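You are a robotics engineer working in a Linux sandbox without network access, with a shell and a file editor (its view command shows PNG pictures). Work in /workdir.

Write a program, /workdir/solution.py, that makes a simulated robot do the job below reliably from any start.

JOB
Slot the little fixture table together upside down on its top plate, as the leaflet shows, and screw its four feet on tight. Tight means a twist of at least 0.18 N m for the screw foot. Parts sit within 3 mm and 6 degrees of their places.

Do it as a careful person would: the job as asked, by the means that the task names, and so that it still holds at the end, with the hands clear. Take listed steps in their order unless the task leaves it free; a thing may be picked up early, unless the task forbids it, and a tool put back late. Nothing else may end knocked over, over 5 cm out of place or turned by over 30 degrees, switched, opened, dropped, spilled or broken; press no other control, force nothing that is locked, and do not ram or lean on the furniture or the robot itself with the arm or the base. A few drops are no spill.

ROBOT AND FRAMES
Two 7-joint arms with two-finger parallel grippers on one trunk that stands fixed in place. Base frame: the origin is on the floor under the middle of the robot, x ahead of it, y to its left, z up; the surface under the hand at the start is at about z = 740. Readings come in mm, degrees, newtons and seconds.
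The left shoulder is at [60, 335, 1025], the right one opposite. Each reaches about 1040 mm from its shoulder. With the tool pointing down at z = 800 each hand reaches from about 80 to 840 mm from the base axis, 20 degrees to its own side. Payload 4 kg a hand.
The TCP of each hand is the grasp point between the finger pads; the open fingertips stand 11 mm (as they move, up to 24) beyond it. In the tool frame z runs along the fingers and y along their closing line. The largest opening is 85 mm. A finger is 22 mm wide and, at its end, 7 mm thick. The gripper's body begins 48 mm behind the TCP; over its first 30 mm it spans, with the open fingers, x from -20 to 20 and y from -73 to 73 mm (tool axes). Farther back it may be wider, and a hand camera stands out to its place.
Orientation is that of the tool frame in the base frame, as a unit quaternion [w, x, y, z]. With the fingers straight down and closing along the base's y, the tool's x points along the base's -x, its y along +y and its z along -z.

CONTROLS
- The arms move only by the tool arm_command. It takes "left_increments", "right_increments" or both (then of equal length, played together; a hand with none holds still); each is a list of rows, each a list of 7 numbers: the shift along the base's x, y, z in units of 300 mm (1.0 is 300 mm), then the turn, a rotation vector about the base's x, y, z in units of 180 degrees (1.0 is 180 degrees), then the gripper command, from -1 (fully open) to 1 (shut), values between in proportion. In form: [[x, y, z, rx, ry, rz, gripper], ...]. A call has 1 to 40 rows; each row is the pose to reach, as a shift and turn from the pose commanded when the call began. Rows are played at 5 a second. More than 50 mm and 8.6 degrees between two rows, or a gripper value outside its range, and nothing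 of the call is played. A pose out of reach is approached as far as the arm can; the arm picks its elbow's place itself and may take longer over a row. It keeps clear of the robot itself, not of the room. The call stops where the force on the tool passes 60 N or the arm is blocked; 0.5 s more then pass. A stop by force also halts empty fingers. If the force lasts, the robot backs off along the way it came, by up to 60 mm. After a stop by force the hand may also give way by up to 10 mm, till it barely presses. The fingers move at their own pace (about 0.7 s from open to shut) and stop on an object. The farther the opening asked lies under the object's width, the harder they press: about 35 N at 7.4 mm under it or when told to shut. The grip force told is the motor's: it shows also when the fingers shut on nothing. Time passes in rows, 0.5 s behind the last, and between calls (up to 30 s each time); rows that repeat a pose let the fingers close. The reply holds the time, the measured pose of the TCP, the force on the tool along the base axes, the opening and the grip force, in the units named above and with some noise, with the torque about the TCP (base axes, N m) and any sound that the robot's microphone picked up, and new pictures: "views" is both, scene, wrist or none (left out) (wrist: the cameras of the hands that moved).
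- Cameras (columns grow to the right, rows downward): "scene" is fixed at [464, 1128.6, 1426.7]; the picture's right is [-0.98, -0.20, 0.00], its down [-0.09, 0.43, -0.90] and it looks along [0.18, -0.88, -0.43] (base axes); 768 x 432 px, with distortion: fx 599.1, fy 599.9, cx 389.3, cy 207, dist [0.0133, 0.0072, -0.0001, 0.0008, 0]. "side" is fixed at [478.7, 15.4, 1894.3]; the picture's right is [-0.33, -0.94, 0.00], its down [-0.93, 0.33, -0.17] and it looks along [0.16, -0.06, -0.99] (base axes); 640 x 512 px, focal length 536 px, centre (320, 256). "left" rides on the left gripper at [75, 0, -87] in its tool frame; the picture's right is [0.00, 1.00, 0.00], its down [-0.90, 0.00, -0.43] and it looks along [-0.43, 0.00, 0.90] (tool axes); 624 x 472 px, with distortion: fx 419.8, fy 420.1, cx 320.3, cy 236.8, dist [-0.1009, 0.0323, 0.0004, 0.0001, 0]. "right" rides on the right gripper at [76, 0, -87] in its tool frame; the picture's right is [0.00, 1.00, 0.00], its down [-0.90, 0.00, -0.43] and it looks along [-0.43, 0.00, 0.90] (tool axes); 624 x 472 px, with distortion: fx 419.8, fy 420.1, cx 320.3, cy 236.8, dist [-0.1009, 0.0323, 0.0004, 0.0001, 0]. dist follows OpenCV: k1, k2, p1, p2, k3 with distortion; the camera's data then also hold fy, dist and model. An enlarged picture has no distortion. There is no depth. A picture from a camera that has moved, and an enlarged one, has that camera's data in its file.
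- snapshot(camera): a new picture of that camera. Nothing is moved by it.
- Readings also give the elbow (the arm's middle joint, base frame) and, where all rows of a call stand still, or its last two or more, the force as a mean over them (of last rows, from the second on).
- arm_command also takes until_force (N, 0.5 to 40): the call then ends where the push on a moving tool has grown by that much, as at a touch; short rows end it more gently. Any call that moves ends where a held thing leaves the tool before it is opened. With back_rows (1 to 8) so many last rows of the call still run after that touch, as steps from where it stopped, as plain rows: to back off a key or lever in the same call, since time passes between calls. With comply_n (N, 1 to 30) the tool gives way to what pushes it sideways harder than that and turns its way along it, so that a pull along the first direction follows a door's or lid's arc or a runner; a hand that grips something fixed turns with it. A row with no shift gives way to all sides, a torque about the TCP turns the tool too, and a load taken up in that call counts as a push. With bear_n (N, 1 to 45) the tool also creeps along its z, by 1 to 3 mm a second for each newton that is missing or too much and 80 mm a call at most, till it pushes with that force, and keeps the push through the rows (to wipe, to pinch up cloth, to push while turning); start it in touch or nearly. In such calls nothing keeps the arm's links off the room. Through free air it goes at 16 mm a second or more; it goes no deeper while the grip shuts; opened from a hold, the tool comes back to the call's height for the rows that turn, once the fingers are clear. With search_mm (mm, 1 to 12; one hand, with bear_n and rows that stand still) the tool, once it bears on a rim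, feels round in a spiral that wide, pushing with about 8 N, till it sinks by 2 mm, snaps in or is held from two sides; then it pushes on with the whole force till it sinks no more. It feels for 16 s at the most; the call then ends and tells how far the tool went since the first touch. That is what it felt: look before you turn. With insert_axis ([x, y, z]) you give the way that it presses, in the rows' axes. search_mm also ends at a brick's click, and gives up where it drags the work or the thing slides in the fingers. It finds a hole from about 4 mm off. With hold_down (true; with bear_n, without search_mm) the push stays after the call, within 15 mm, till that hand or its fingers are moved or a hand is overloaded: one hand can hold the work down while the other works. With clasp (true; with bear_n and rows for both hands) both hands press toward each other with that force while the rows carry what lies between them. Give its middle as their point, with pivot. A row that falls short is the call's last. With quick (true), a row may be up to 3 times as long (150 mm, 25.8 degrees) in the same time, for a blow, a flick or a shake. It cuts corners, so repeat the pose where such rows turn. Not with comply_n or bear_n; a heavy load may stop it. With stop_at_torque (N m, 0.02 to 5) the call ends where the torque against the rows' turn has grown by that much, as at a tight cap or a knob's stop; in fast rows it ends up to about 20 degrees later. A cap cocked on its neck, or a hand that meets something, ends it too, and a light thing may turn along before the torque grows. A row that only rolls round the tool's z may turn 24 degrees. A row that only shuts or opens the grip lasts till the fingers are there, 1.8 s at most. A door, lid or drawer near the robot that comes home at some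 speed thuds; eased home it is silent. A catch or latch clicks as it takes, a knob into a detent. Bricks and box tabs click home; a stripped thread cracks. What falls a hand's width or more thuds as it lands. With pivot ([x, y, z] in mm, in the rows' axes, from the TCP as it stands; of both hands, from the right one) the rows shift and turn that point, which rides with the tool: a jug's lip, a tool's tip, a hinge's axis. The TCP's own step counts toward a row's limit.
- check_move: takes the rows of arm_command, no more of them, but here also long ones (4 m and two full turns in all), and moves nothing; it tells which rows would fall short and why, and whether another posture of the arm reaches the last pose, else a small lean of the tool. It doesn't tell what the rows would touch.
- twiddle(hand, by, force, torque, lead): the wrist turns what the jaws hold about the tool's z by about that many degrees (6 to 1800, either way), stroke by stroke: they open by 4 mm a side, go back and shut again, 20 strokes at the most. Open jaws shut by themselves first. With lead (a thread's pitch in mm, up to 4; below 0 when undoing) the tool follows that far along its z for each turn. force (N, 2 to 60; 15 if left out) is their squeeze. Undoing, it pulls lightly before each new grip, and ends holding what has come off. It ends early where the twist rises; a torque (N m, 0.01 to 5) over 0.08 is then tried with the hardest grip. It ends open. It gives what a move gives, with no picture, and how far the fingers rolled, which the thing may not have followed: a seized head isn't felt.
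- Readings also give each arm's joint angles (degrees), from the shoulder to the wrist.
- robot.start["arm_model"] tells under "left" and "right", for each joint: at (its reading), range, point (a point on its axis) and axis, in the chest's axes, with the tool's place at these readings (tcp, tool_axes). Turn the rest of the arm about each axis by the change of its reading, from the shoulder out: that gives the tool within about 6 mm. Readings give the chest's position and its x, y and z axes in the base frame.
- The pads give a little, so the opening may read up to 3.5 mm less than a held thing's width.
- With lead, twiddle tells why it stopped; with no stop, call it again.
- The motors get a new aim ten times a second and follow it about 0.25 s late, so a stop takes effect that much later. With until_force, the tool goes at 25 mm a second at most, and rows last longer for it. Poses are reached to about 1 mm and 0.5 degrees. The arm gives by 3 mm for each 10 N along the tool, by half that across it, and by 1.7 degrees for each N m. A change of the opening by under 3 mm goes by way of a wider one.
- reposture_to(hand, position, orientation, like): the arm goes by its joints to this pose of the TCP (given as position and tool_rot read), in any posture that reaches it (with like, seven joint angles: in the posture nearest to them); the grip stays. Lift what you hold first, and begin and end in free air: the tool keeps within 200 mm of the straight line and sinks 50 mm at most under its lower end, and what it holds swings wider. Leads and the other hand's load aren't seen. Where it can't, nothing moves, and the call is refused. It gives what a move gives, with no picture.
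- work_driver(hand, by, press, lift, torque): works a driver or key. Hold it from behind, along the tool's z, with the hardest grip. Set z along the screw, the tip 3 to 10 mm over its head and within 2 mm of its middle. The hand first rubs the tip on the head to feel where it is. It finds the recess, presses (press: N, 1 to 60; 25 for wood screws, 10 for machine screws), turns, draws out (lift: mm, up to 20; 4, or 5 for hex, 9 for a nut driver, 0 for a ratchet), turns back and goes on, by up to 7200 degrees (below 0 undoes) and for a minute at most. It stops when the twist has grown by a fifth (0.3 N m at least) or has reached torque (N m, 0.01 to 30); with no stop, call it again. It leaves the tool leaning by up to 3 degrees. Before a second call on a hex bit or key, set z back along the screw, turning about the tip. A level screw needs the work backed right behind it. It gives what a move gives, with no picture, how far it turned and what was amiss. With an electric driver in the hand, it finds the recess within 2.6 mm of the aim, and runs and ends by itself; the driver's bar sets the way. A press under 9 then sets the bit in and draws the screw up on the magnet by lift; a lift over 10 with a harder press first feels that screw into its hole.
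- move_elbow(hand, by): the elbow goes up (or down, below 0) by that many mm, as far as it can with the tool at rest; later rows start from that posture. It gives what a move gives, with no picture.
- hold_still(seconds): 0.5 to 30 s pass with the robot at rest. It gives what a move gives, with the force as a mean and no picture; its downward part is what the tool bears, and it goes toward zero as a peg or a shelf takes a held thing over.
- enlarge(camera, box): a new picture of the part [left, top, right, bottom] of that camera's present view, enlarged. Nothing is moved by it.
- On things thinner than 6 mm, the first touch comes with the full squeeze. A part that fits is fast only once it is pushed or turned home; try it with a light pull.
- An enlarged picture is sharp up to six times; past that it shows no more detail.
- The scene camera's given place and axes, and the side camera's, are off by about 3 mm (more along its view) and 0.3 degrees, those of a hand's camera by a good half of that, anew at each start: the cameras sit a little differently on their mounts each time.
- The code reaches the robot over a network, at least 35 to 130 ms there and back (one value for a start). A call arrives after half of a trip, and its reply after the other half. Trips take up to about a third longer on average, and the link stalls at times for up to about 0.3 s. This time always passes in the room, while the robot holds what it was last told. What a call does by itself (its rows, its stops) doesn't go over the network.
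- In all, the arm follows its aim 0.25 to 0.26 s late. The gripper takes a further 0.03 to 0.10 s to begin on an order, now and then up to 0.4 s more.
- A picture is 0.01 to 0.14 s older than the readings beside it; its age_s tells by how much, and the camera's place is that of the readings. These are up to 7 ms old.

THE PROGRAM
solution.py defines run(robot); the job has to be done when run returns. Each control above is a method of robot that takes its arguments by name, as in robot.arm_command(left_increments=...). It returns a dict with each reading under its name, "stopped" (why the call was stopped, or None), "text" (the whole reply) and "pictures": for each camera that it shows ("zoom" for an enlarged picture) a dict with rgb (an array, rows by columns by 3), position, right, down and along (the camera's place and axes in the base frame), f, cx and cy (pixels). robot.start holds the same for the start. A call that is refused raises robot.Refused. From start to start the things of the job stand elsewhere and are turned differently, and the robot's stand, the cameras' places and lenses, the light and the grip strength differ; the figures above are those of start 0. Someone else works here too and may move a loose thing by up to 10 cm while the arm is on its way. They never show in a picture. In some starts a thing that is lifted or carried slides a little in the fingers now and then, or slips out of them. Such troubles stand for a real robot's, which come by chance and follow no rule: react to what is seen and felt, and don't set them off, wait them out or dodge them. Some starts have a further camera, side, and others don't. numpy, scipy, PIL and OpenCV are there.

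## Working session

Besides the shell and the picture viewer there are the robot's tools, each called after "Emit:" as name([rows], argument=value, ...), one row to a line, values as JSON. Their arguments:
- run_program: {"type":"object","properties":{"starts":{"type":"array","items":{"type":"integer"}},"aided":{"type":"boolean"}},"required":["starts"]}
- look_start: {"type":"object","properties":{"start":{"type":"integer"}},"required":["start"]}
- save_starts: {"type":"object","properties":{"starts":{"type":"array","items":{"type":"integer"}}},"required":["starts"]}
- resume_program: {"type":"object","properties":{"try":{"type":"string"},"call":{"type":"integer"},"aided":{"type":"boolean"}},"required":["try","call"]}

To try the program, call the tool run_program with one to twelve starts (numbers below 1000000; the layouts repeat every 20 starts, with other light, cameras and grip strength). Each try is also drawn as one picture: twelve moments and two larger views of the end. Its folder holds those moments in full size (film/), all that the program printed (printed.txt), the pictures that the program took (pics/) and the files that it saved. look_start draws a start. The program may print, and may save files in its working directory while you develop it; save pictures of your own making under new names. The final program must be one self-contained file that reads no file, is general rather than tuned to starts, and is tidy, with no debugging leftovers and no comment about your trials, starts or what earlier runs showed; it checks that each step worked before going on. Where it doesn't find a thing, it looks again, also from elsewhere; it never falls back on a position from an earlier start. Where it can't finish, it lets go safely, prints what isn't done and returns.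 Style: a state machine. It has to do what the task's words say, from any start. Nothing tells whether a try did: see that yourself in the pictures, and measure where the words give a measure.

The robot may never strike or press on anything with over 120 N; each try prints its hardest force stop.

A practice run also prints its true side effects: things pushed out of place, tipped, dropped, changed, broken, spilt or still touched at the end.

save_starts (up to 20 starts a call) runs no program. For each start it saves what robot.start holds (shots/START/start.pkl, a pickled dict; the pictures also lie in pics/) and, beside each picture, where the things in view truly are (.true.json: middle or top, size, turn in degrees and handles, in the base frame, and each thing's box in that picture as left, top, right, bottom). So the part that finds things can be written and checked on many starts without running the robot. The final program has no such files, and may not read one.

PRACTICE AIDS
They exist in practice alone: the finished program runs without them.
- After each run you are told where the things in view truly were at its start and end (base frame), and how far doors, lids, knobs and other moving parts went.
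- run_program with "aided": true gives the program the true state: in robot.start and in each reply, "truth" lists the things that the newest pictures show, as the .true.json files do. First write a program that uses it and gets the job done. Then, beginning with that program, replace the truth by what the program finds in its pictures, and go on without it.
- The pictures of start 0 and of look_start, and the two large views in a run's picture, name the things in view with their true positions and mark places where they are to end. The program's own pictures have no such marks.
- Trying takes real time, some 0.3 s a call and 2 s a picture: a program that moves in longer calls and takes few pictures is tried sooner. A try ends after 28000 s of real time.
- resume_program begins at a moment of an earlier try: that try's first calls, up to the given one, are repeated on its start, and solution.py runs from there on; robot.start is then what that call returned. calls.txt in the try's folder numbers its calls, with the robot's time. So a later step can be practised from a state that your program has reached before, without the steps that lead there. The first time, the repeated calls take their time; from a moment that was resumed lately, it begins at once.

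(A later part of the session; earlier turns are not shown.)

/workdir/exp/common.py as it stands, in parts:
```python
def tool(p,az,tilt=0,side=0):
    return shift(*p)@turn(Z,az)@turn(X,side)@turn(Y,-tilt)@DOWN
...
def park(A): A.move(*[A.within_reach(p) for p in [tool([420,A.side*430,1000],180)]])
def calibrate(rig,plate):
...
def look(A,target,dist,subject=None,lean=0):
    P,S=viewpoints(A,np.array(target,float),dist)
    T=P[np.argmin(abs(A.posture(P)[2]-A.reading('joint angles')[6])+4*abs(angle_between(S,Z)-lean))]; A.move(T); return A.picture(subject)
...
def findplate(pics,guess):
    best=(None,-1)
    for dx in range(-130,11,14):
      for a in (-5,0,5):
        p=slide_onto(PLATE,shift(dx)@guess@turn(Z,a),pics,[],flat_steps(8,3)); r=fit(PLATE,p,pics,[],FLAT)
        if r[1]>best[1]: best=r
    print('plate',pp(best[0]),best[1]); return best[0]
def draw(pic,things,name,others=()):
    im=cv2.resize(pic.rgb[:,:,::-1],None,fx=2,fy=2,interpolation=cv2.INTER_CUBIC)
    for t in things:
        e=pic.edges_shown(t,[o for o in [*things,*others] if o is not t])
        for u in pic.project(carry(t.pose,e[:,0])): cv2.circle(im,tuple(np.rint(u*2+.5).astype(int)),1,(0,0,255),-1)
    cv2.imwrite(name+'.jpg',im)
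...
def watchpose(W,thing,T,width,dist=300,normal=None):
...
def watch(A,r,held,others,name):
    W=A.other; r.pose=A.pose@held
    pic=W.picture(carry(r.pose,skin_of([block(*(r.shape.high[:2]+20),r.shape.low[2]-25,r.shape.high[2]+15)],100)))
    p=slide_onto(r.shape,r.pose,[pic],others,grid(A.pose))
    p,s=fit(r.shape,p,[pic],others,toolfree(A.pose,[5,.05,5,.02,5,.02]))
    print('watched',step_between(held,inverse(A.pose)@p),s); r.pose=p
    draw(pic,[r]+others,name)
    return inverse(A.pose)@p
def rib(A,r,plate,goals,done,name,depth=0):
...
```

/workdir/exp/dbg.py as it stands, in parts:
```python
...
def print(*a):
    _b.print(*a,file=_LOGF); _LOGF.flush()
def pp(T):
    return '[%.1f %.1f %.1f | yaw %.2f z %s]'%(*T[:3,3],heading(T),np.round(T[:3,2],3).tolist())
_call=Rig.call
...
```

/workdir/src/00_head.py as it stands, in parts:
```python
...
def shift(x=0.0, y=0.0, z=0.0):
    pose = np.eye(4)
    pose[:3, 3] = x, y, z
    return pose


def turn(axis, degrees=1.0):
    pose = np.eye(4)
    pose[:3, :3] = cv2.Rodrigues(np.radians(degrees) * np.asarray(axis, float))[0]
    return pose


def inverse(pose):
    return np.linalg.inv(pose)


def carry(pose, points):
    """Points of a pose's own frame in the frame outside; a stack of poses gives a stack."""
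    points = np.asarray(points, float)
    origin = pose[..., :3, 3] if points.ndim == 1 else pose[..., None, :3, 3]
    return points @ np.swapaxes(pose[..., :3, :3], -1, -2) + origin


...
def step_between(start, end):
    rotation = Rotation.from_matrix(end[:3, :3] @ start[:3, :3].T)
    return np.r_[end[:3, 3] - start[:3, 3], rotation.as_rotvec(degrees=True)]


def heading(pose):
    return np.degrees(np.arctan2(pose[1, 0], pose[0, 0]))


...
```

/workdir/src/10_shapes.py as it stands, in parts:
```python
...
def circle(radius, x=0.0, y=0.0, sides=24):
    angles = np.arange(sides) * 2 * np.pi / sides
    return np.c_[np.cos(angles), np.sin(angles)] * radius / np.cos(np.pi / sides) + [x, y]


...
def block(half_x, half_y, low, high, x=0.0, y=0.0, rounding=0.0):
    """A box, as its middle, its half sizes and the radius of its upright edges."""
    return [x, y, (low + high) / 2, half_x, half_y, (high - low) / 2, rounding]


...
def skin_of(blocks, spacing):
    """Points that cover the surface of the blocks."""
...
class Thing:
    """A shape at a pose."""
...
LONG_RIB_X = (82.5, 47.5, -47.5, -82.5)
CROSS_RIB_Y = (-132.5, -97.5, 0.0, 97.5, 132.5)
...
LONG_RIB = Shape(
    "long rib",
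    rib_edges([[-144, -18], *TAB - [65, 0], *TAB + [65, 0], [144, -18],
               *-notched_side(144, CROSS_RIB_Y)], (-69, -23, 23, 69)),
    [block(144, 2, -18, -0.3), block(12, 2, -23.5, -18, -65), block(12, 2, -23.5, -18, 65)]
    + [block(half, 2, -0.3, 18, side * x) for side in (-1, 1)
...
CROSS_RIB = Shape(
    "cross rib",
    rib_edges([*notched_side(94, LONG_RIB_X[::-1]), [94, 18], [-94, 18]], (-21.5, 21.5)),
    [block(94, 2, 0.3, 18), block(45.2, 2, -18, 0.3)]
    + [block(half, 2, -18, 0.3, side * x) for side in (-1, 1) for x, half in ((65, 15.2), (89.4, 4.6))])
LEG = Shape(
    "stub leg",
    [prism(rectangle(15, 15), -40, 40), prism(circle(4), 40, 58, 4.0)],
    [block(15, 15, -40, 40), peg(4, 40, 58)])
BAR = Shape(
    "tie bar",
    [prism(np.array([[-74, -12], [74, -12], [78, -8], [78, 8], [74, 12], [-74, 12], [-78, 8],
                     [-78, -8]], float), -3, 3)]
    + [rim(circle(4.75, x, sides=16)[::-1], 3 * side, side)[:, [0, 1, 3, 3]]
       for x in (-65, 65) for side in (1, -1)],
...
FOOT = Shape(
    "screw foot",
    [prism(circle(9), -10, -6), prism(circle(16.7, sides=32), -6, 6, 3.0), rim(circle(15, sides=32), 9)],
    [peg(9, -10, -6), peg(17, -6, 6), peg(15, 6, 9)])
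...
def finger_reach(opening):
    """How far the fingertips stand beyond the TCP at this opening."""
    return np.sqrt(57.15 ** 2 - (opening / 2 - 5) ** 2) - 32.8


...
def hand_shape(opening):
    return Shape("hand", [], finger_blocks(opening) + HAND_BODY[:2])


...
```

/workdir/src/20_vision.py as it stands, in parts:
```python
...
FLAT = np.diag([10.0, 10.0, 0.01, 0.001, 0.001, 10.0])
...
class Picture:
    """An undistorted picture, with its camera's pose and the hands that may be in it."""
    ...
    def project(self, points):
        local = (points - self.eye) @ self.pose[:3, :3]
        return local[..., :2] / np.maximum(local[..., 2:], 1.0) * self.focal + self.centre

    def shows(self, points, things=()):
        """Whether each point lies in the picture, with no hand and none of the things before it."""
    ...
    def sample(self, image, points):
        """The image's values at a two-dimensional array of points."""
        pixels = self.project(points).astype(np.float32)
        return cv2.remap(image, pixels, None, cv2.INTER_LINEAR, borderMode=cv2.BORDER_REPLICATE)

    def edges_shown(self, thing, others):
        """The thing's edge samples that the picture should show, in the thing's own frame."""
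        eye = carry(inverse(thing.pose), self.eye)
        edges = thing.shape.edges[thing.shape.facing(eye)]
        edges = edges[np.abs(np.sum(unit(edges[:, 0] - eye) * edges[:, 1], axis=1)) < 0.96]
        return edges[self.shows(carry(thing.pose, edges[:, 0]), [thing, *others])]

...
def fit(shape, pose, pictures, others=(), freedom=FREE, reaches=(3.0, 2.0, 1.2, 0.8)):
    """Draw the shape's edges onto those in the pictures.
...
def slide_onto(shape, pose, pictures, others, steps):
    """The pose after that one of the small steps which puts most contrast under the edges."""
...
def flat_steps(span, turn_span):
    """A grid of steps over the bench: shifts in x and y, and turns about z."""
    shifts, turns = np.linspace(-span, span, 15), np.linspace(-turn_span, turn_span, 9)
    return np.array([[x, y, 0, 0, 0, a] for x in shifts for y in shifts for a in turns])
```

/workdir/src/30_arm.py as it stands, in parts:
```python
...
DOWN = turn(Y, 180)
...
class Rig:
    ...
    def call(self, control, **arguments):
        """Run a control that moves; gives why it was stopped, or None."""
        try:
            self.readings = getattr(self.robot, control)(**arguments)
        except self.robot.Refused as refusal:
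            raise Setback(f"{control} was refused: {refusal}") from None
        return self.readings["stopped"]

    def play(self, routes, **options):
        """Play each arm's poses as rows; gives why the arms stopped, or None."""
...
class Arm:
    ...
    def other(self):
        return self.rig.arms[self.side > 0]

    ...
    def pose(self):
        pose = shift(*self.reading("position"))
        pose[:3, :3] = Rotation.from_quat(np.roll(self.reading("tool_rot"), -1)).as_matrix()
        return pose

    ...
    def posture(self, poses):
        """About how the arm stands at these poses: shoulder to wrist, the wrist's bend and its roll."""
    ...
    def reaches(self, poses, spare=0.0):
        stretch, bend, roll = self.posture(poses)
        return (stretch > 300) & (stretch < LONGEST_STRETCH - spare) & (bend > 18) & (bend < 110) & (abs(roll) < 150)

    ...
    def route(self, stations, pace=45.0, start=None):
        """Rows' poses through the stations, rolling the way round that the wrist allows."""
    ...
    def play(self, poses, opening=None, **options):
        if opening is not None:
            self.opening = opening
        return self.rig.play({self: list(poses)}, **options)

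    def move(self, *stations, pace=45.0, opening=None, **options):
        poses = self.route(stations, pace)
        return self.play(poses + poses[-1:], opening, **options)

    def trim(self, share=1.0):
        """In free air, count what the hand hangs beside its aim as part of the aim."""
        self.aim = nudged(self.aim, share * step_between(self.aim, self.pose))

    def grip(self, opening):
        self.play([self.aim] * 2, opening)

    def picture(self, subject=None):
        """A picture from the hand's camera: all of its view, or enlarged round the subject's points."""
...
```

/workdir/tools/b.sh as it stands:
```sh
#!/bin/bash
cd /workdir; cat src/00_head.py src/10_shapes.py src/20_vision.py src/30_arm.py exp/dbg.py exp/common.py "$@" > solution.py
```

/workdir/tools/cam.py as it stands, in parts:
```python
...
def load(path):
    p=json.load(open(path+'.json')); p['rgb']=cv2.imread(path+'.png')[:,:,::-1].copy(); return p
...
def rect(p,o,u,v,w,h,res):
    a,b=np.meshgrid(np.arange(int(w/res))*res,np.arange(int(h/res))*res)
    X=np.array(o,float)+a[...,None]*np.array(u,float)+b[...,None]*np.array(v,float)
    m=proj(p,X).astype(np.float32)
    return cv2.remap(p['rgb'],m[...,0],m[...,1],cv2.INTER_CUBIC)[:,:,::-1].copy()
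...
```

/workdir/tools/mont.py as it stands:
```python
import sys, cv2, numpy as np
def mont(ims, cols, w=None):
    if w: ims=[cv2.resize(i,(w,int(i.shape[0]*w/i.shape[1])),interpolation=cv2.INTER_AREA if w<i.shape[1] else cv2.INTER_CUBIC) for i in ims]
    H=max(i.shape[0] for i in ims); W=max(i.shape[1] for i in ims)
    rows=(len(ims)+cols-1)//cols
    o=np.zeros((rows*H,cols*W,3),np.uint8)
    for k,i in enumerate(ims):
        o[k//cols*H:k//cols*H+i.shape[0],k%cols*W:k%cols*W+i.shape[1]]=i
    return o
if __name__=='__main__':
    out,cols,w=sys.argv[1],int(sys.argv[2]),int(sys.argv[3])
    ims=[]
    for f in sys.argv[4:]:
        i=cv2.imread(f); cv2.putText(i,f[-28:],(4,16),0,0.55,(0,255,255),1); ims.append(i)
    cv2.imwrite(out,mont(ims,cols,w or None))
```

View /workdir/v/a.png

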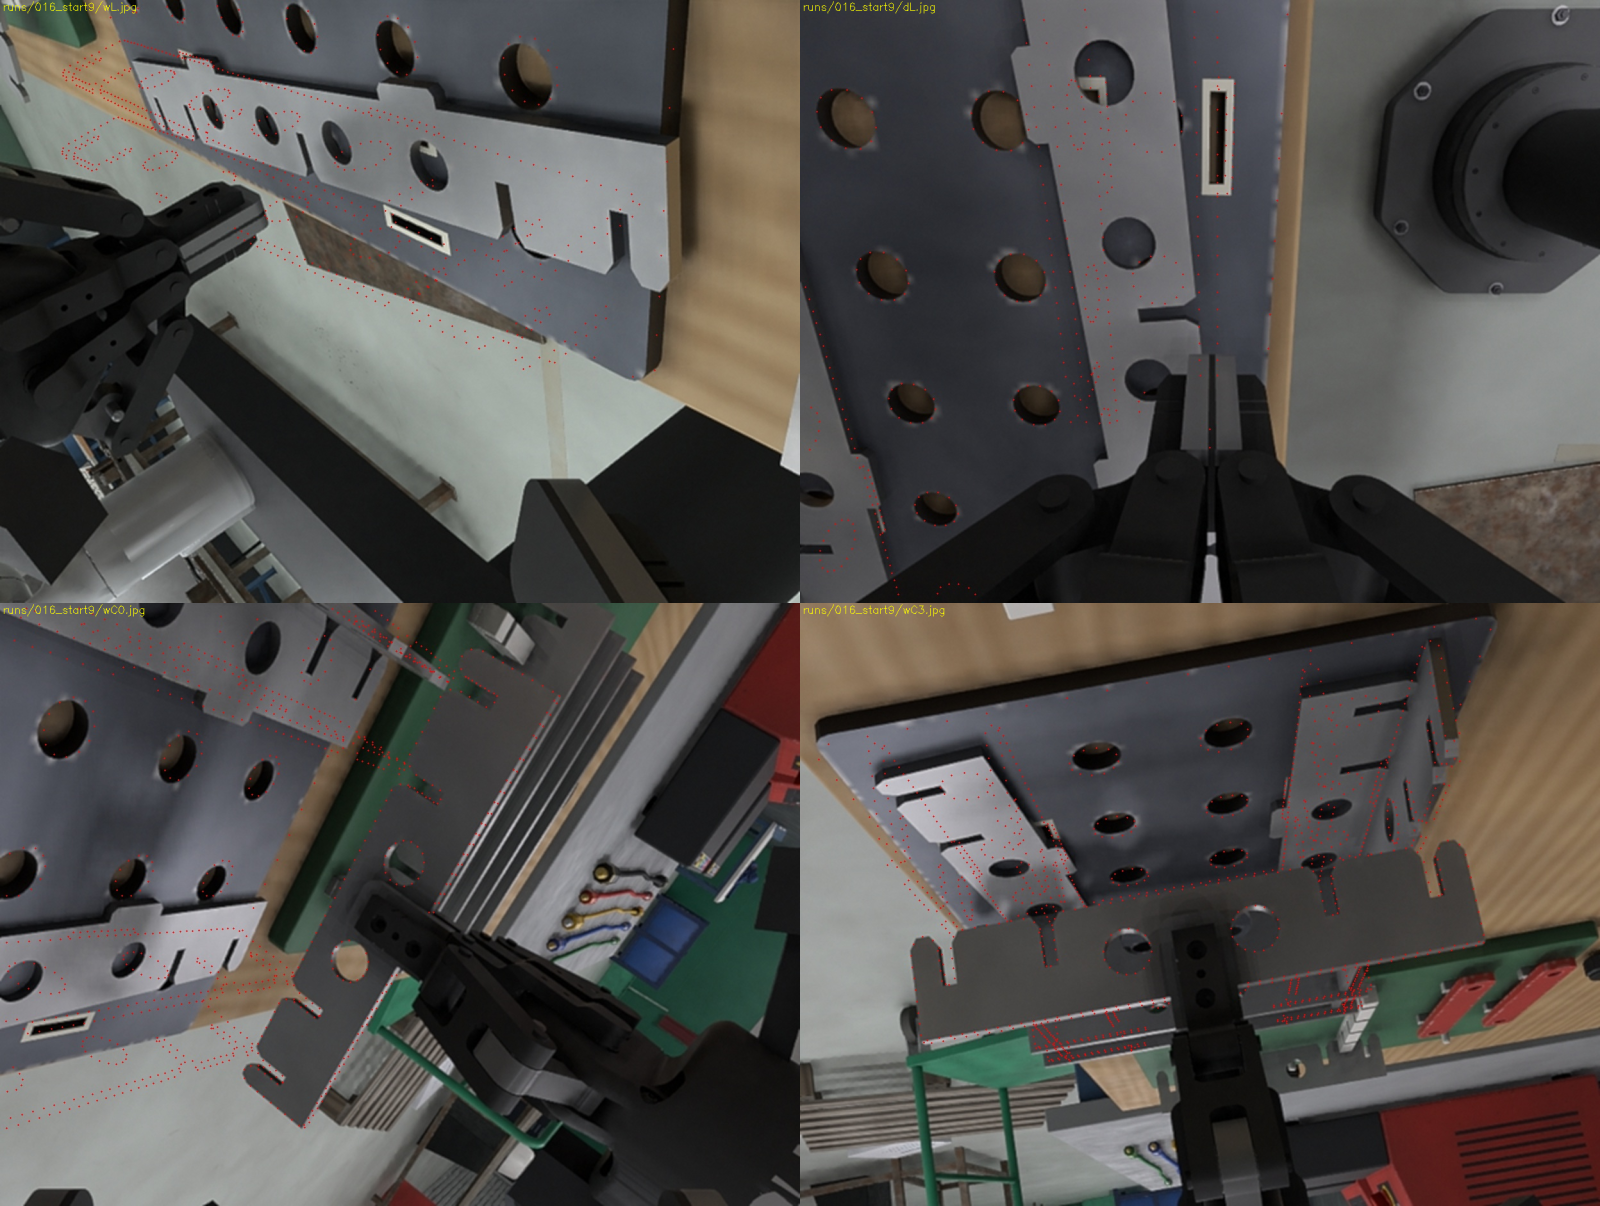

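```bash
cd /workdir; python3 - <<'E'
import json,glob,sys,os
sys.path.insert(0,'tools')
from cam import *; from mont import mont
ims=[]
for n in range(20):
    c='side' if os.path.exists('shots/%d/pics/000_side.png'%n) else 'scene'
    p=load('shots/%d/pics/000_%s'%(n,c))
    i=rect(p,[1050,700,745],[0,-1,0],[-1,0,0],1400,620,2.8); cv2.putText(i,'%d'%n,(4,20),0,.7,(0,255,255),2); ims.append(i)
cv2.imwrite('v/a.png',mont(ims,4))
for t in json.load(open('shots/19/pics/000_scene.true.json'))['things']: print(t['name'],t['centre'],t['yaw'],t['tilt'])
E
```

```text
long rib [683.0, 244.0, 775.0] -1.0 0
long rib [682.0, 209.0, 775.0] -1.0 0
long rib [682.0, 174.0, 775.0] -1.0 0
long rib [681.0, 139.0, 775.0] -1.0 0
cross rib [643.0, -267.0, 774.0] 0.0 0
cross rib [643.0, -302.0, 774.0] 0.0 0
cross rib [643.0, -337.0, 774.0] 0.0 0
cross rib [643.0, -372.0, 774.0] 0.0 0
cross rib [643.0, -407.0, 774.0] 0.0 0
stub leg [827.0, 384.0, 789.0] 37.0 0
stub leg [672.0, 417.0, 789.0] -14.0 0
stub leg [560.0, 55.0, 789.0] 114.0 0
stub leg [561.0, 391.0, 789.0] -176.0 0
tie bar [781.0, -337.0, 762.0] -90.0 0
tie bar [835.0, -337.0, 762.0] -90.0 0
screw foot [518.0, -483.0, 749.0] -25.0 0
```

View /workdir/v/a.png

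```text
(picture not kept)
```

```bash
cd /workdir && cat > tools/lib.py <<'E'
import pickle,sys,os,glob
W='/workdir/'
for f in sorted(glob.glob(W+'src/*.py')): exec(compile(open(f).read(),f,'exec'))
np.set_printoptions(suppress=True, precision=2, linewidth=200)
sys.path.insert(0,W+'tools')
from mont import mont
def rundir(n): return glob.glob(W+'runs/%03d_*'%int(n))[0]
def meta(n):
    out=[]
    with open(rundir(n)+'/meta.pkl','rb') as f:
        while True:
            try: out.append(pickle.load(f))
            except Exception: break
    return out
def pics(n,only=None):
    out={}
    for kind,k,d in meta(n):
        if kind=='pic' and (only is None or k in only):
            d['rgb']=cv2.imread(rundir(n)+'/p%d.jpg'%k)[:,:,::-1].copy()
            out[k]=Picture(d,d['pose'],[Thing(hand_shape(w),p) for w,p in d['hands']]); out[k].n=k; out[k].arm=d['arm']
    return out
def pp(T): return '[%.1f %.1f %.1f | yaw %.2f z %s]'%(*T[:3,3],heading(T),np.round(T[:3,2],3).tolist())
def drawn(pic,things,others=(),scale=2,colour=(0,0,255)):
    im=cv2.resize(pic.rgb[:,:,::-1],None,fx=scale,fy=scale,interpolation=cv2.INTER_CUBIC)
    for t in things:
        e=pic.edges_shown(t,[o for o in [*things,*others] if o is not t])
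        for u in pic.project(carry(t.pose,e[:,0])): cv2.circle(im,tuple(np.rint((u+.5)*scale-.5).astype(int)),1,colour,-1)
    return im
def show(ims,cols=2,w=None): cv2.imwrite(W+'v/a.png',mont(ims,cols,w))
E
python3 - <<'E'
exec(open('tools/lib.py').read())
P=pics(10)
for k,p in P.items():
    g=np.stack(np.meshgrid(np.arange(470,620),np.arange(-200,-50),[755.],indexing='ij'),-1)[:,:,0]
    i=p.sample(p.rgb,g).max(-1)<45
    i&=p.shows(g.reshape(-1,3)).reshape(i.shape)
    d=ndimage.distance_transform_edt(i); u=np.unravel_index(d.argmax(),d.shape); print(k,g[u],d.max())
E
```

```text
3 [ 619. -115.  755.] 2.0
5 [ 606. -121.  755.] 3.0
7 [470. -51. 755.] 18.0
9 [ 609. -138.  755.] 19.235384061671343
12 [ 619. -138.  755.] 9.219544457292887
14 [ 619. -133.  755.] 17.08800749063506
16 [ 619. -127.  755.] 10.295630140987
18 [ 609. -123.  755.] 7.280109889280518
27 [ 609. -133.  755.] 17.204650534085253
30 [ 470. -200.  755.] 0.0
37 [ 586. -104.  755.] 12.041594578792296
38 [616. -87. 755.] 1.0
42 [619. -86. 755.] 1.4142135623730951
45 [ 519. -181.  755.] 14.0
46 [618. -86. 755.] 2.0
```

```bash
cd /workdir && python3 - <<'E'
import json
for n in (5,7):
  for t in json.load(open('shots/%d/pics/000_scene.true.json'%n))['things']: print(t['name'],t['centre'],t['yaw'],t['tilt'],end='; ')
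  print()
E
```

```text
long rib [669.0, 398.0, 775.0] 2.0 0; long rib [670.0, 363.0, 775.0] 2.0 0; long rib [671.0, 328.0, 775.0] 2.0 0; long rib [673.0, 293.0, 775.0] 2.0 0; cross rib [630.0, -131.0, 774.0] 0.0 0; cross rib [630.0, -166.0, 774.0] 0.0 0; cross rib [630.0, -201.0, 774.0] 0.0 0; cross rib [630.0, -236.0, 774.0] 0.0 0; cross rib [629.0, -271.0, 774.0] 0.0 0; stub leg [642.0, 547.0, 789.0] 116.0 0; stub leg [885.0, 474.0, 789.0] 124.0 0; stub leg [892.0, 408.0, 789.0] 47.0 0; stub leg [535.0, 240.0, 755.0] -48.0 90; tie bar [768.0, -201.0, 762.0] -90.0 0; tie bar [822.0, -202.0, 762.0] -90.0 0; screw foot [669.0, -386.0, 749.0] -6.0 0; 
long rib [750.0, 195.0, 775.0] -5.0 0; long rib [747.0, 160.0, 775.0] -5.0 0; long rib [744.0, 125.0, 775.0] -5.0 0; long rib [741.0, 90.0, 775.0] -5.0 0; cross rib [677.0, -301.0, 774.0] 0.0 0; cross rib [677.0, -336.0, 774.0] 0.0 0; cross rib [677.0, -371.0, 774.0] 0.0 0; cross rib [677.0, -406.0, 774.0] 0.0 0; cross rib [677.0, -441.0, 774.0] 0.0 0; stub leg [618.0, 294.0, 801.0] -19.0 0; stub leg [550.0, 204.0, 789.0] 77.0 0; stub leg [893.0, -55.0, 789.0] -172.0 0; stub leg [685.0, 259.0, 801.0] -96.0 0; tie bar [815.0, -370.0, 762.0] -90.0 0; tie bar [869.0, -370.0, 762.0] -90.0 0; screw foot [732.0, -620.0, 749.0] -6.0 0; 
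```

```bash
cd /workdir && cat >> exp/common.py <<'E'
def drag(rig,plate,by):
    L,R=rig.arms
    tip=shift(11,0,-finger_reach(30))
    hook=lambda A,dx,dz: plate@tool([100+dx,A.side*115,dz],180,-18)@tip
    for A in (L,R): park(A)
    for A in (L,R):
        A.move(hook(A,6,90),hook(A,6,20),opening=30); A.move(hook(A,6,3),pace=8); A.move(hook(A,6,-12),pace=2,until_force=3)
    rig.play({A:A.route([shift(0,0,-5)@A.aim,shift(-by-10,0,-5)@A.aim,shift(-by+5,0,2)@A.aim],4.1) for A in (L,R)})
    rig.play({A:A.route([shift(0,0,150)@A.aim]) for A in (L,R)})
    park(R)
    return findplate([look(L,plate[:3,3]-[by,0,0],330)],plate)
def pick(A,r,G,opening):
    A.move(G@shift(0,0,-110),opening=opening); A.move(G@shift(0,0,-50),pace=20); A.trim(.5); A.move(G,pace=10); A.grip(0)
    held=inverse(A.pose)@r.pose; held[1,3]=0
    return held
def insert(A,r,held,goal,over,done,name,opening,search=True):
    H=shift(0,0,over)@goal
    up=A.aim.copy(); up[2,3]=930; A.move(up,pace=25)
    A.move(shift(0,0,60)@H@inverse(held),pace=30); A.move(H@inverse(held),pace=15); A.trim(.8)
    A.other.move(watchpose(A.other,Thing(r.shape,H),A.pose,A.width,dist=240),opening=85)
    held=watch(A,r,held,done,'w'+name)
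    A.move(H@inverse(held),pace=4); A.trim(.5)
    r.pose=A.pose@held; draw(A.picture(),[r]+done,'d'+name)
    T=goal@inverse(held)
    A.move(shift(0,0,-5)@T,pace=2.5,until_force=8); print('ERR',step_between(T,A.pose))
    if search and A.pose[2,3]-T[2,3]>2:
        A.play([A.aim]*2,bear_n=12,search_mm=3); print('ERR',step_between(T,A.pose))
    watch(A,r,held,done,'x'+name)
    if search:
        A.grip(opening); A.move(shift(0,0,70)@A.aim,pace=20); A.trim()
    r.pose=goal; done.append(r)
E
cat > exp/e7.py <<'E'
def main(rig):
    L,R=rig.arms
    plate=calibrate(rig,shift(700,90,746)); park(R)
    pics=[look(L,[535,240,755],220),look(L,[535,240,755],220,lean=30)]
    c=[fit(LEG,shift(535,240,755)@turn(Z,a)@turn(Y,90)@shift(0,0,-9),pics,[],FLAT) for a in (-48,42,132,222)]; print([s for p,s in c])
    leg=Thing(LEG,max(c,key=lambda t:t[1])[0]); print(pp(leg.pose)); draw(pics[1],[leg],'leg')
    G=leg.pose@shift(0,0,8)@turn(Y,-50)@DOWN@shift(0,0,-16)
    G=min([G,G@turn(Z,180)],key=lambda g:abs(L.posture(g)[2])); print(L.posture(G))
    held=pick(L,leg,G,55); L.move(shift(0,0,130)@L.aim,pace=20)
    Ts=np.array([shift(550,590,780)@turn(Z,a)@inverse(held) for a in range(0,360,15)]); st,b,r=L.posture(Ts)
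    T=Ts[np.argmin(abs(b-70)+abs(r)/3+1e3*~L.reaches(Ts))]
    L.move(shift(0,0,110)@T,pace=30); L.move(shift(0,0,10)@T,pace=20); L.move(shift(0,0,-10)@T,pace=2.5,until_force=6); print('ERR',step_between(T,L.pose))
    leg.pose=T@held; L.grip(55); L.move(L.aim@shift(0,0,-100),pace=20); L.move(shift(0,0,100)@L.aim)
    plate=drag(rig,plate,100)
    _pickle.dump(plate,open('plate.pkl','wb'))
    ribs=[Thing(LONG_RIB,shift(672-k,293+35*k,778)@turn(Z,2)) for k in range(4)]
    pics=[look(L,[670,345,780],300),look(L,[670,345,780],300,lean=30)]
    for r in ribs:
        r.pose,s=fit(LONG_RIB,r.pose,pics,[o for o in ribs if o is not r],FLAT); print(pp(r.pose),s)
    done=[]
    for k,(r,x) in enumerate(zip(ribs,LONG_RIB_X)):
        rib(L,r,plate,[plate@shift(x,0,18)@turn(Z,a) for a in (90,-90)],done,'L%d'%k)
    park(L); park(R)
    ribs=[Thing(CROSS_RIB,shift(630,-131-35*k,774)) for k in range(5)]
    pics=[look(R,[630,-200,780],260),look(R,[630,-200,780],260,lean=30)]
    for r in ribs:
        r.pose,s=fit(CROSS_RIB,r.pose,pics,[o for o in ribs if o is not r],FLAT); print(pp(r.pose),s)
    for k,(r,y) in enumerate(zip(ribs,CROSS_RIB_Y[:2])):
        rib(R,r,plate,[plate@shift(0,y,18)@turn(Z,a) for a in (0,180)],done,'C%d'%k)
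    for k,(r,x) in enumerate(zip([leg,Thing(LEG,shift(642,547,780)@turn(Z,116))],(65,-65))):
        park(R); park(L)
        pics=[look(L,r.middle,250),look(L,r.middle,250,lean=30)]
        r.pose,s=fit(LEG,slide_onto(LEG,r.pose,pics,[],flat_steps(6,6)),pics,[],FLAT); print(pp(r.pose),s); draw(pics[1],[r],'leg%d'%k)
        r.pose=r.pose@turn(Z,-90*round(heading(r.pose)/90))
        held=pick(L,r,r.pose@tool([0,0,32],180),55)
        insert(L,r,held,plate@shift(x,-115,40),44,done,'G%d'%k,50)
    park(L); park(R)
    r=Thing(BAR,shift(768,-201,762)@turn(Z,90))
    pics=[look(R,r.middle,250,lean=20),look(R,r.middle,250,lean=40)]
    r.pose,s=fit(BAR,r.pose,pics,[],FLAT); print(pp(r.pose),s); draw(pics[1],[r],'bar')
    held=pick(R,r,r.pose@tool([0,0,17],180),42)
    goal=min([plate@shift(0,-115,83)@turn(Z,a) for a in (0,180)],key=lambda g:abs(R.posture(g@inverse(held))[2]))
    insert(R,r,held,goal,26,done,'B',45)
    park(R)
    r=Thing(FOOT,shift(669,-386,750))
    pics=[look(R,r.middle,200),look(R,r.middle,200,lean=40)]
    r.pose,s=fit(FOOT,r.pose,pics,[],FLAT); print(pp(r.pose),s); draw(pics[1],[r],'foot')
    held=pick(R,r,r.pose@tool([0,0,15],180),55)
    insert(R,r,held,plate@shift(65,-115,108),8,done,'F',50,search=False)
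    for k in range(3):
        rig.call('twiddle',hand='right',by=1080,force=15,torque=0.3,lead=1.25)
        draw(L.picture(carry(done[-1].pose,skin_of([block(30,30,-40,20)],100))),[],'t%d'%k)
E
tools/b.sh exp/e7.py
```

```text
(no output)
```

Emit:
run_program(starts=[5])

```text
start 5: the program ran to its end; ended at 517 s after 234 calls; force stops 0; side effects: screw foot is still touched; picture: runs/017_start5/film.png
truly, at the start (base frame, mm): long rib middle [669.0, 398.0, 775.0], turned 2.0 degrees; long rib middle [670.0, 363.0, 775.0], turned 2.0 degrees; long rib middle [671.0, 328.0, 775.0], turned 2.0 degrees; long rib middle [673.0, 293.0, 775.0], turned 2.0 degrees; cross rib middle [630.0, -131.0, 774.0], turned 0.0 degrees; cross rib middle [630.0, -166.0, 774.0], turned 0.0 degrees; cross rib middle [630.0, -201.0, 774.0], turned 0.0 degrees; cross rib middle [630.0, -236.0, 774.0], turned 0.0 degrees; cross rib middle [629.0, -271.0, 774.0], turned 0.0 degrees; stub leg middle [642.0, 547.0, 789.0], turned 116.0 degrees; stub leg middle [885.0, 474.0, 789.0], turned 124.0 degrees; stub leg middle [892.0, 408.0, 789.0], turned 47.0 degrees; stub leg middle [535.0, 240.0, 755.0], turned -48.0 degrees; tie bar middle [768.0, -201.0, 762.0], turned -90.0 degrees; tie bar middle [822.0, -202.0, 762.0], turned -90.0 degrees; screw foot middle [669.0, -386.0, 749.0], turned -6.0 degrees
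truly, at the end (base frame, mm): long rib middle [522.0, 88.0, 761.0], turned -90.0 degrees; long rib middle [557.0, 88.0, 761.0], turned -90.0 degrees; long rib middle [651.0, 88.0, 761.0], turned -90.0 degrees; long rib middle [707.0, 58.0, 748.0], turned -90.0 degrees; cross rib middle [604.0, -43.0, 766.0], turned 0.0 degrees; cross rib middle [604.0, -9.0, 766.0], turned 0.0 degrees; cross rib middle [630.0, -201.0, 774.0], turned 0.0 degrees; cross rib middle [630.0, -236.0, 774.0], turned 0.0 degrees; cross rib middle [630.0, -271.0, 774.0], turned 0.0 degrees; stub leg middle [540.0, -26.0, 795.0], turned 90.0 degrees; stub leg middle [885.0, 474.0, 789.0], turned 124.0 degrees; stub leg middle [892.0, 408.0, 789.0], turned 47.0 degrees; stub leg middle [669.0, -26.0, 795.0], turned 88.0 degrees; tie bar middle [604.0, -25.0, 829.0], turned 180.0 degrees; tie bar middle [822.0, -202.0, 762.0], turned -90.0 degrees; screw foot middle [669.0, -26.0, 847.0], turned 46.0 degrees
```

```bash
cd /workdir && cat $(tools/last)/log.txt | grep -v "^        off" | grep -v "^   #.*[0-9e]$" | cut -c1-450; tail -2 $(tools/last)/calls.txt; grep "left the tool" $(tools/last)/log.txt | cut -c1-60
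```

```text
[700.4 89.0 749.0 | yaw 0.09 z [0.001, 0.001, 1.0]] 0.96617436
[700.4 92.1 747.6 | yaw -0.02 z [0.004, -0.001, 1.0]] 0.9742144
[700.2 90.6 749.0 | yaw 0.10 z [-0.006, -0.004, 1.0]] 0.9774436
[698.5 90.4 748.7 | yaw 0.18 z [0.007, -0.004, 1.0]] 0.97732294
[702.5 89.6 744.4 | yaw 0.13 z [0.007, -0.001, 1.0]] 0.89590377
[700.7 87.7 743.4 | yaw 0.06 z [0.011, 0.002, 1.0]] 0.8942244
[699.4 89.2 743.4 | yaw 0.13 z [0.011, -0.003, 1.0]] 0.93453526
[700.3 89.7 743.6 | yaw 0.22 z [-0.002, -0.004, 1.0]] 0.90887004
[-1.03  0.11  3.98 -0.07 -0.01 -0.07  1.72 -0.98 -0.37 -0.19 -0.07 -0.09  1.53 -0.62 -1.14  0.15] 2.5595646757226094
[np.float32(0.2468026), np.float32(0.16367435), np.float32(0.28563434), np.float32(0.1371565)]
[541.5 234.2 755.0 | yaw 174.43 z [-0.724, 0.69, 0.0]]
(np.float64(329.36898670133576), np.float64(20.87199049262679), np.float64(27.91302235314073))
   #33 l t68/46 until_force=6 n=10 [541.4, 604.6, 801.6] F [-0.9, 0.9, -0.4] T [-0.04, 0.01, -0.01] w 30.0 35.3 stopped in row 6 (left hand): touch
ERR [-0.04 -0.09  4.37  0.07 -0.18  0.22]
   #41 l t83/54 until_force=3 n=9 [810.1, 205.1, 765.7] F [-0.8, -0.1, 0.3] T [0.01, 0.03, 0.02] w 30.3 0.1 stopped in row 7 (left hand): touch
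   #44 r t90/59 until_force=3 n=9 [811.7, -25.2, 765.9] F [-0.4, 1.0, 1.0] T [-0.01, 0.01, 0.05] w 30.0 0.1 stopped in row 8 (right hand): touch
plate [605.1 89.5 744.9 | yaw 0.42 z [-0.0, -0.0, 1.0]] 0.97498393
[672.2 291.5 778.0 | yaw 2.85 z [-0.0, 0.0, 1.0]] 0.46863827
[673.0 326.5 778.0 | yaw 2.93 z [0.0, -0.0, 1.0]] 0.5995728
[669.8 362.9 778.0 | yaw 1.59 z [-0.0, -0.0, 1.0]] 0.36727124
[669.9 397.8 778.0 | yaw 1.98 z [0.0, -0.0, 1.0]] 0.44882673
watch [-0.81 -0.47  0.34] 0.9159663865546218 340.4533630588245 43.960355890393124 23.236261623500106 157
[  -7.2   59.   -65.3  126.5  -36.9  -58.7 -126.4]
watched [-7.92 -0.   -0.26 -0.   -0.04  0.  ] 0.34993824
held [ 0.    0.08 -0.    0.    0.   -0.  ] 0.92628163
plate [-1.13 -0.18 -0.   -0.   -0.   -0.02] 0.93444574
   #65 l t132/97 until_force=8 n=8 [688.2, 81.6, 788.3] F [-0.3, 0.1, -2.2] T [0.01, 0.0, -0.02] w 4.2 32.9 stopped in row 6 (left hand): touch
ERR [ 1.54 -0.81  6.81 -0.08 -0.23  0.02]
   #66 l t150/114 bear_n=12 search_mm=3 n=2 [687.5, 85.3, 787.2] F [-0.5, -0.4, 4.8] T [-0.05, 0.05, 0.01] w 4.2 32.4 the left tool went since the first touch: [-0.1, 3.6, -1.1]
ERR [ 0.84  2.89  5.71 -0.08  0.26 -0.71]
watch [-0.66 -0.66  0.34] 0.907563025210084 356.9688966240176 66.91413087488637 -105.55763240699268 167
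[ -51.7  119.6  -80.2  122.8  -23.1  -23.4 -165.3]
watched [ 4.98 -0.    0.09 -0.    0.1   0.  ] 0.71886986
held [ 0.    0.    0.   -0.   -0.   -0.02] 0.9512612
plate [-0.71 -0.3  -0.    0.   -0.    0.  ] 0.90832627
   #80 l t176/137 until_force=8 n=8 [652.0, 94.9, 783.3] F [0.0, 0.6, -2.7] T [0.04, 0.01, -0.01] w 4.3 32.7 stopped in row 8 (left hand): touch
ERR [ 0.05  0.24  1.16 -0.04  0.09 -0.17]
watch [-0.47 -0.81  0.34] 0.8151260504201681 385.29687587625045 56.77271378449854 -116.5584982465959 152
[ -53.4   97.9  -65.1  117.5  -37.5    7.3 -155.6]
watched [ 7.79 -0.    0.12  0.    0.4  -0.  ] 0.79586136
held [-0.    0.03 -0.   -0.    0.   -0.6 ] 0.9649208
plate [-0.26 -0.04  0.    0.   -0.    0.02] 0.97723675
   #94 l t198/157 until_force=8 n=8 [557.5, 95.9, 781.8] F [-0.7, -1.5, -1.9] T [-0.02, 0.02, 0.01] w 4.2 32.6 stopped in row 8 (left hand): touch
ERR [ 0.16 -1.07  1.15 -0.11  0.12 -0.05]
watch [ 0.47 -0.81  0.34] 0.8067226890756303 677.5885059321855 89.06227350662961 -64.93148612692806 161
[-12.2  80.  -67.7  44.4  11.8  87.2 -82.7]
watched [ 3.23  0.   -0.48 -0.   -0.53 -0.  ] 0.7447946
held [ 0.   0.1 -0.   0.   0.  -0.4] 0.9487531
plate [ 0.08 -0.08  0.    0.   -0.   -0.17] 0.8804339
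   #108 l t223/180 until_force=8 n=8 [522.2, 93.2, 782.0] F [1.0, 1.4, -3.1] T [0.01, 0.0, -0.05] w 4.0 33.1 stopped in row 7 (left hand): touch
ERR [-0.57  0.45  1.45 -0.03  0.09  0.13]
[629.9 -131.0 774.0 | yaw -0.10 z [-0.0, -0.0, 1.0]] 0.7702166
[630.5 -165.8 774.0 | yaw -0.34 z [0.0, 0.0, 1.0]] 0.5792347
[629.5 -200.7 774.0 | yaw -0.15 z [0.0, 0.0, 1.0]] 0.89624363
[629.4 -235.7 774.0 | yaw -0.10 z [0.0, 0.0, 1.0]] 0.84458226
[629.6 -270.6 774.0 | yaw -0.09 z [0.0, 0.0, 1.0]] 0.73249024
watch [0.   0.94 0.34] 0.961038961038961 451.5781017800883 43.02949536541708 12.975764235692397 153
[-15.4  45.  -10.1 105.7 -74.2  56.7  20.2]
watched [-0.44  0.    0.21 -0.   -0.08  0.  ] 0.89388806
held [ 0.   -0.01 -0.   -0.    0.    0.05] 0.89200836
plate [-1.06 -0.03  0.   -0.    0.   -0.08] 0.89490265
   #128 r t256/207 until_force=8 n=20 [605.5, -42.8, 785.0] F [-0.1, -0.4, 0.8] T [-0.01, -0.02, 0.05] w 4.2 32.8 stopped in row 20 (right hand): touch
ERR [ 0.45  0.16  2.92 -0.11 -0.27 -0.04]
ERR [-2.05 -1.64  2.92  0.46 -0.72 -0.15]
watch [0.   0.94 0.34] 0.961038961038961 457.4238168794523 46.031624333927766 11.316065048241235 154
[-18.7  45.1  -8.5 104.7 -70.8  60.   19.9]
watched [ 9.89  0.    0.74 -0.   -0.13 -0.  ] 0.9284965
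held [ 0.   -0.07 -0.   -0.    0.   -0.15] 0.96783835
plate [-1.67 -1.25  0.   -0.    0.   -0.29] 0.7911745
   #143 r t285/239 until_force=8 n=20 [594.2, -8.7, 784.2] F [-0.1, -0.2, 0.9] T [-0.02, 0.04, -0.04] w 4.3 32.0 stopped in row 19 (right hand): touch
ERR [ 0.93  0.6   2.22 -0.   -0.33  0.14]
ERR [-0.67 -0.8   1.82  0.57  0.02 -0.21]
[549.7 589.2 780.0 | yaw -58.31 z [-0.0, -0.0, 1.0]] 0.5450192
watch [-0.81 -0.47  0.34] 0.9615384615384616 336.8900200788625 35.74876348799002 -40.3137813497957 168
watched [2.94 0.   0.17 0.   1.67 0.  ] 0.6281719
   #164 l t331/281 until_force=8 n=21 [668.9, -25.4, 858.3] F [0.3, 0.5, -0.4] T [0.03, -0.01, -0.01] w 29.7 35.9 stopped in row 5 (left hand): touch
ERR [-0.02 -0.51 41.    0.41  0.24  0.26]
ERR [-0.82 -2.21  0.9   0.06 -0.8  -0.19]
watched [ 0.24  0.   -0.07  0.   -0.14  0.  ] 0.709328
[642.1 545.9 780.0 | yaw 112.93 z [0.0, -0.0, 1.0]] 0.6007496
watch [-0.66 -0.38  0.64] 0.9423076923076923 372.95951180355075 31.623067351641133 111.87518781739875 156
watched [ 2.64  0.    0.65 -0.    1.44  0.  ] 0.6218328
   #186 l t381/318 until_force=8 n=21 [539.9, -26.0, 819.1] F [0.8, -0.9, -0.3] T [-0.03, -0.09, -0.07] w 30.0 35.8 stopped in row 21 (left hand): touch
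ERR [ 0.69  0.06  0.63  0.04 -0.03  0.13]
watched [ 1.07  0.   -1.18 -0.    1.58 -0.  ] 0.7062497
[767.5 -201.9 762.0 | yaw 89.85 z [0.0, 0.0, 1.0]] 0.8801969
   #196 r t402/330 n=15 [765.3, -200.8, 887.8] F [-0.4, -1.4, 1.2] T [0.01, 0.0, 0.0] w 42.1 0.1 right hand out of reach, approached as far as the arm can: row 14 (row 14: joint 4 at its end (1 is at the shoulder); short by 4.0 mm and 3.0 degrees)
   #200 r t409/335 n=8 [763.9, -202.6, 894.9] F [0.0, -0.5, -1.7] T [0.02, 0.01, -0.04] w 23.9 36.0 right hand out of reach, approached as far as the arm can: row 6 (row 6: joint 4 at its end (1 is at the shoulder); short by 11.0 mm and 0.0 degrees)
watch [0.   0.94 0.34] 0.8604651162790697 450.54819824425493 40.82916218871321 9.25969672194632 161
watched [-0.29  0.   -2.02  0.    0.46  0.  ] 0.93301535
   #207 r t422/353 until_force=8 n=12 [605.5, -25.5, 843.5] F [-0.8, -0.6, 0.4] T [-0.03, 0.01, 0.03] w 23.9 35.7 stopped in row 10 (right hand): touch
ERR [-0.85 -0.08  0.96 -0.19 -0.13 -0.5 ]
watched [-0.16  0.   -0.05  0.    0.23  0.  ] 0.91035265
[667.8 -385.8 750.0 | yaw 0.08 z [0.0, -0.0, 1.0]] 0.73918635
watch [-0.81  0.47  0.34] 0.7833333333333333 359.3506118887562 37.04416099600058 58.96758066605405 158
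watched [ 0.82  0.   -0.18 -0.   -1.91 -0.  ] 0.7922055
ERR [ 0.51  0.78  1.04  0.11  0.07 -0.1 ]
watched [ 0.13  0.   -0.38 -0.   -2.17 -0.  ] 0.7971477
   #229 r t513/438 by=1080 force=15 torque=0.3 lead=1.25 [664.4, -23.8, 880.9] F [0.5, -0.1, -0.2] T [0.02, -0.01, -0.04] w 0.2 19.2 fingers rolled: 670.0 strokes: 5 stopped: the grip shut on nothing
   #231 r t515/441 by=1080 force=15 torque=0.3 lead=1.25 [664.4, -23.9, 880.9] F [0.6, -0.4, 0.6] T [0.01, 0.0, 0.02] w 0.2 19.5 fingers rolled: 0.0 strokes: 0 stopped: the jaws are shut, and hold nothing
   #233 r t517/444 by=1080 force=15 torque=0.3 lead=1.25 [664.4, -23.9, 880.9] F [0.1, -0.1, 0.6] T [0.0, 0.0, 0.0] w 0.2 19.7 fingers rolled: 0.0 strokes: 0 stopped: the jaws are shut, and hold nothing
233 517.4 s twiddle
234 517.4 s enlarge
```

```bash
cd /workdir && R=runs/017_start5; grep -A30 "#220" $R/log.txt | grep -v "^        off" | cut -c1-260 | head -16; grep -E "#(129|144|165) " $R/log.txt | cut -c1-300; python3 tools/mont.py v/a.png 3 640 $R/wG0.jpg $R/dG0.jpg $R/xB.jpg $R/wF.jpg $R/xF.jpg $R/t0.jpg
```

```text
   #220 r t441/367 n=8 [667.3, -385.6, 930.3] F [0.4, 0.5, -0.2] T [-0.01, 0.0, 0.01] w 34.3 35.9
   #221 r t444/369 n=14 [672.5, -25.7, 946.1] F [0.1, -0.1, -0.4] T [0.02, -0.02, 0.03] w 34.3 35.5
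   #222 r t446/371 n=6 [672.3, -26.5, 885.6] F [0.2, 0.1, -0.7] T [-0.02, 0.0, -0.02] w 34.3 36.0
watch [-0.81  0.47  0.34] 0.7833333333333333 359.3506118887562 37.04416099600058 58.96758066605405 158
   #223 l t449/373 n=13 [567.7, 23.6, 954.9] F [1.1, 0.9, 0.4] T [-0.03, -0.03, -0.01] w 85.1 0.0
   #224 l picture
watched [ 0.82  0.   -0.18 -0.   -1.91 -0.  ] 0.7922055
   #225 r t450/374 n=2 [671.3, -25.2, 885.9] F [0.4, 0.6, 0.1] T [0.01, 0.02, 0.01] w 34.3 36.2
   #226 r picture
   #227 r t452/377 until_force=8 n=7 [671.4, -24.5, 878.6] F [-0.9, -0.7, 7.0] T [-0.05, 0.02, -0.03] w 34.3 35.6
ERR [ 0.51  0.78  1.04  0.11  0.07 -0.1 ]
   #228 l picture
watched [ 0.13  0.   -0.38 -0.   -2.17 -0.  ] 0.7971477
   #229 r t513/438 by=1080 force=15 torque=0.3 lead=1.25 [664.4, -23.8, 880.9] F [0.5, -0.1, -0.2] T [0.02, -0.01, -0.04] w 0.2 19.2 fingers rolled: 670.0 strokes: 5 stopped: the grip shut on nothing
   #230 l picture
   #231 r t515/441 by=1080 force=15 torque=0.3 lead=1.25 [664.4, -23.9, 880.9] F [0.6, -0.4, 0.6] T [0.01, 0.0, 0.02] w 0.2 19.5 fingers rolled: 0.0 strokes: 0 stopped: the jaws are shut, and hold nothing
   #129 r t264/220 bear_n=12 search_mm=3 n=2 [603.0, -44.6, 785.0] F [-0.1, -0.5, 0.2] T [0.01, 0.01, 0.06] w 4.2 33.0 the right tool went since the first touch: [-2.6, -1.8, -0.2] stopped in row 2 (right hand): it sank and bears again, or is held from two sides; the commanded pose is now the measur
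   #144 r t293/251 bear_n=12 search_mm=3 n=2 [592.6, -10.1, 783.8] F [0.1, 0.0, 1.1] T [-0.02, 0.0, 0.04] w 4.3 33.0 the right tool went since the first touch: [-1.4, -1.2, -0.2] stopped in row 2 (right hand): it sank and bears again, or is held from two sides; the commanded pose is now the measured
   #165 l t335/286 bear_n=12 search_mm=3 n=2 [668.1, -27.1, 818.2] F [0.2, -0.5, 0.2] T [0.02, -0.03, -0.01] w 29.7 35.4 the left tool went since the first touch: [-0.8, -1.5, -39.9] stopped in row 2 (left hand): it sank and bears again, or is held from two sides; the commanded pose is now the measu
```

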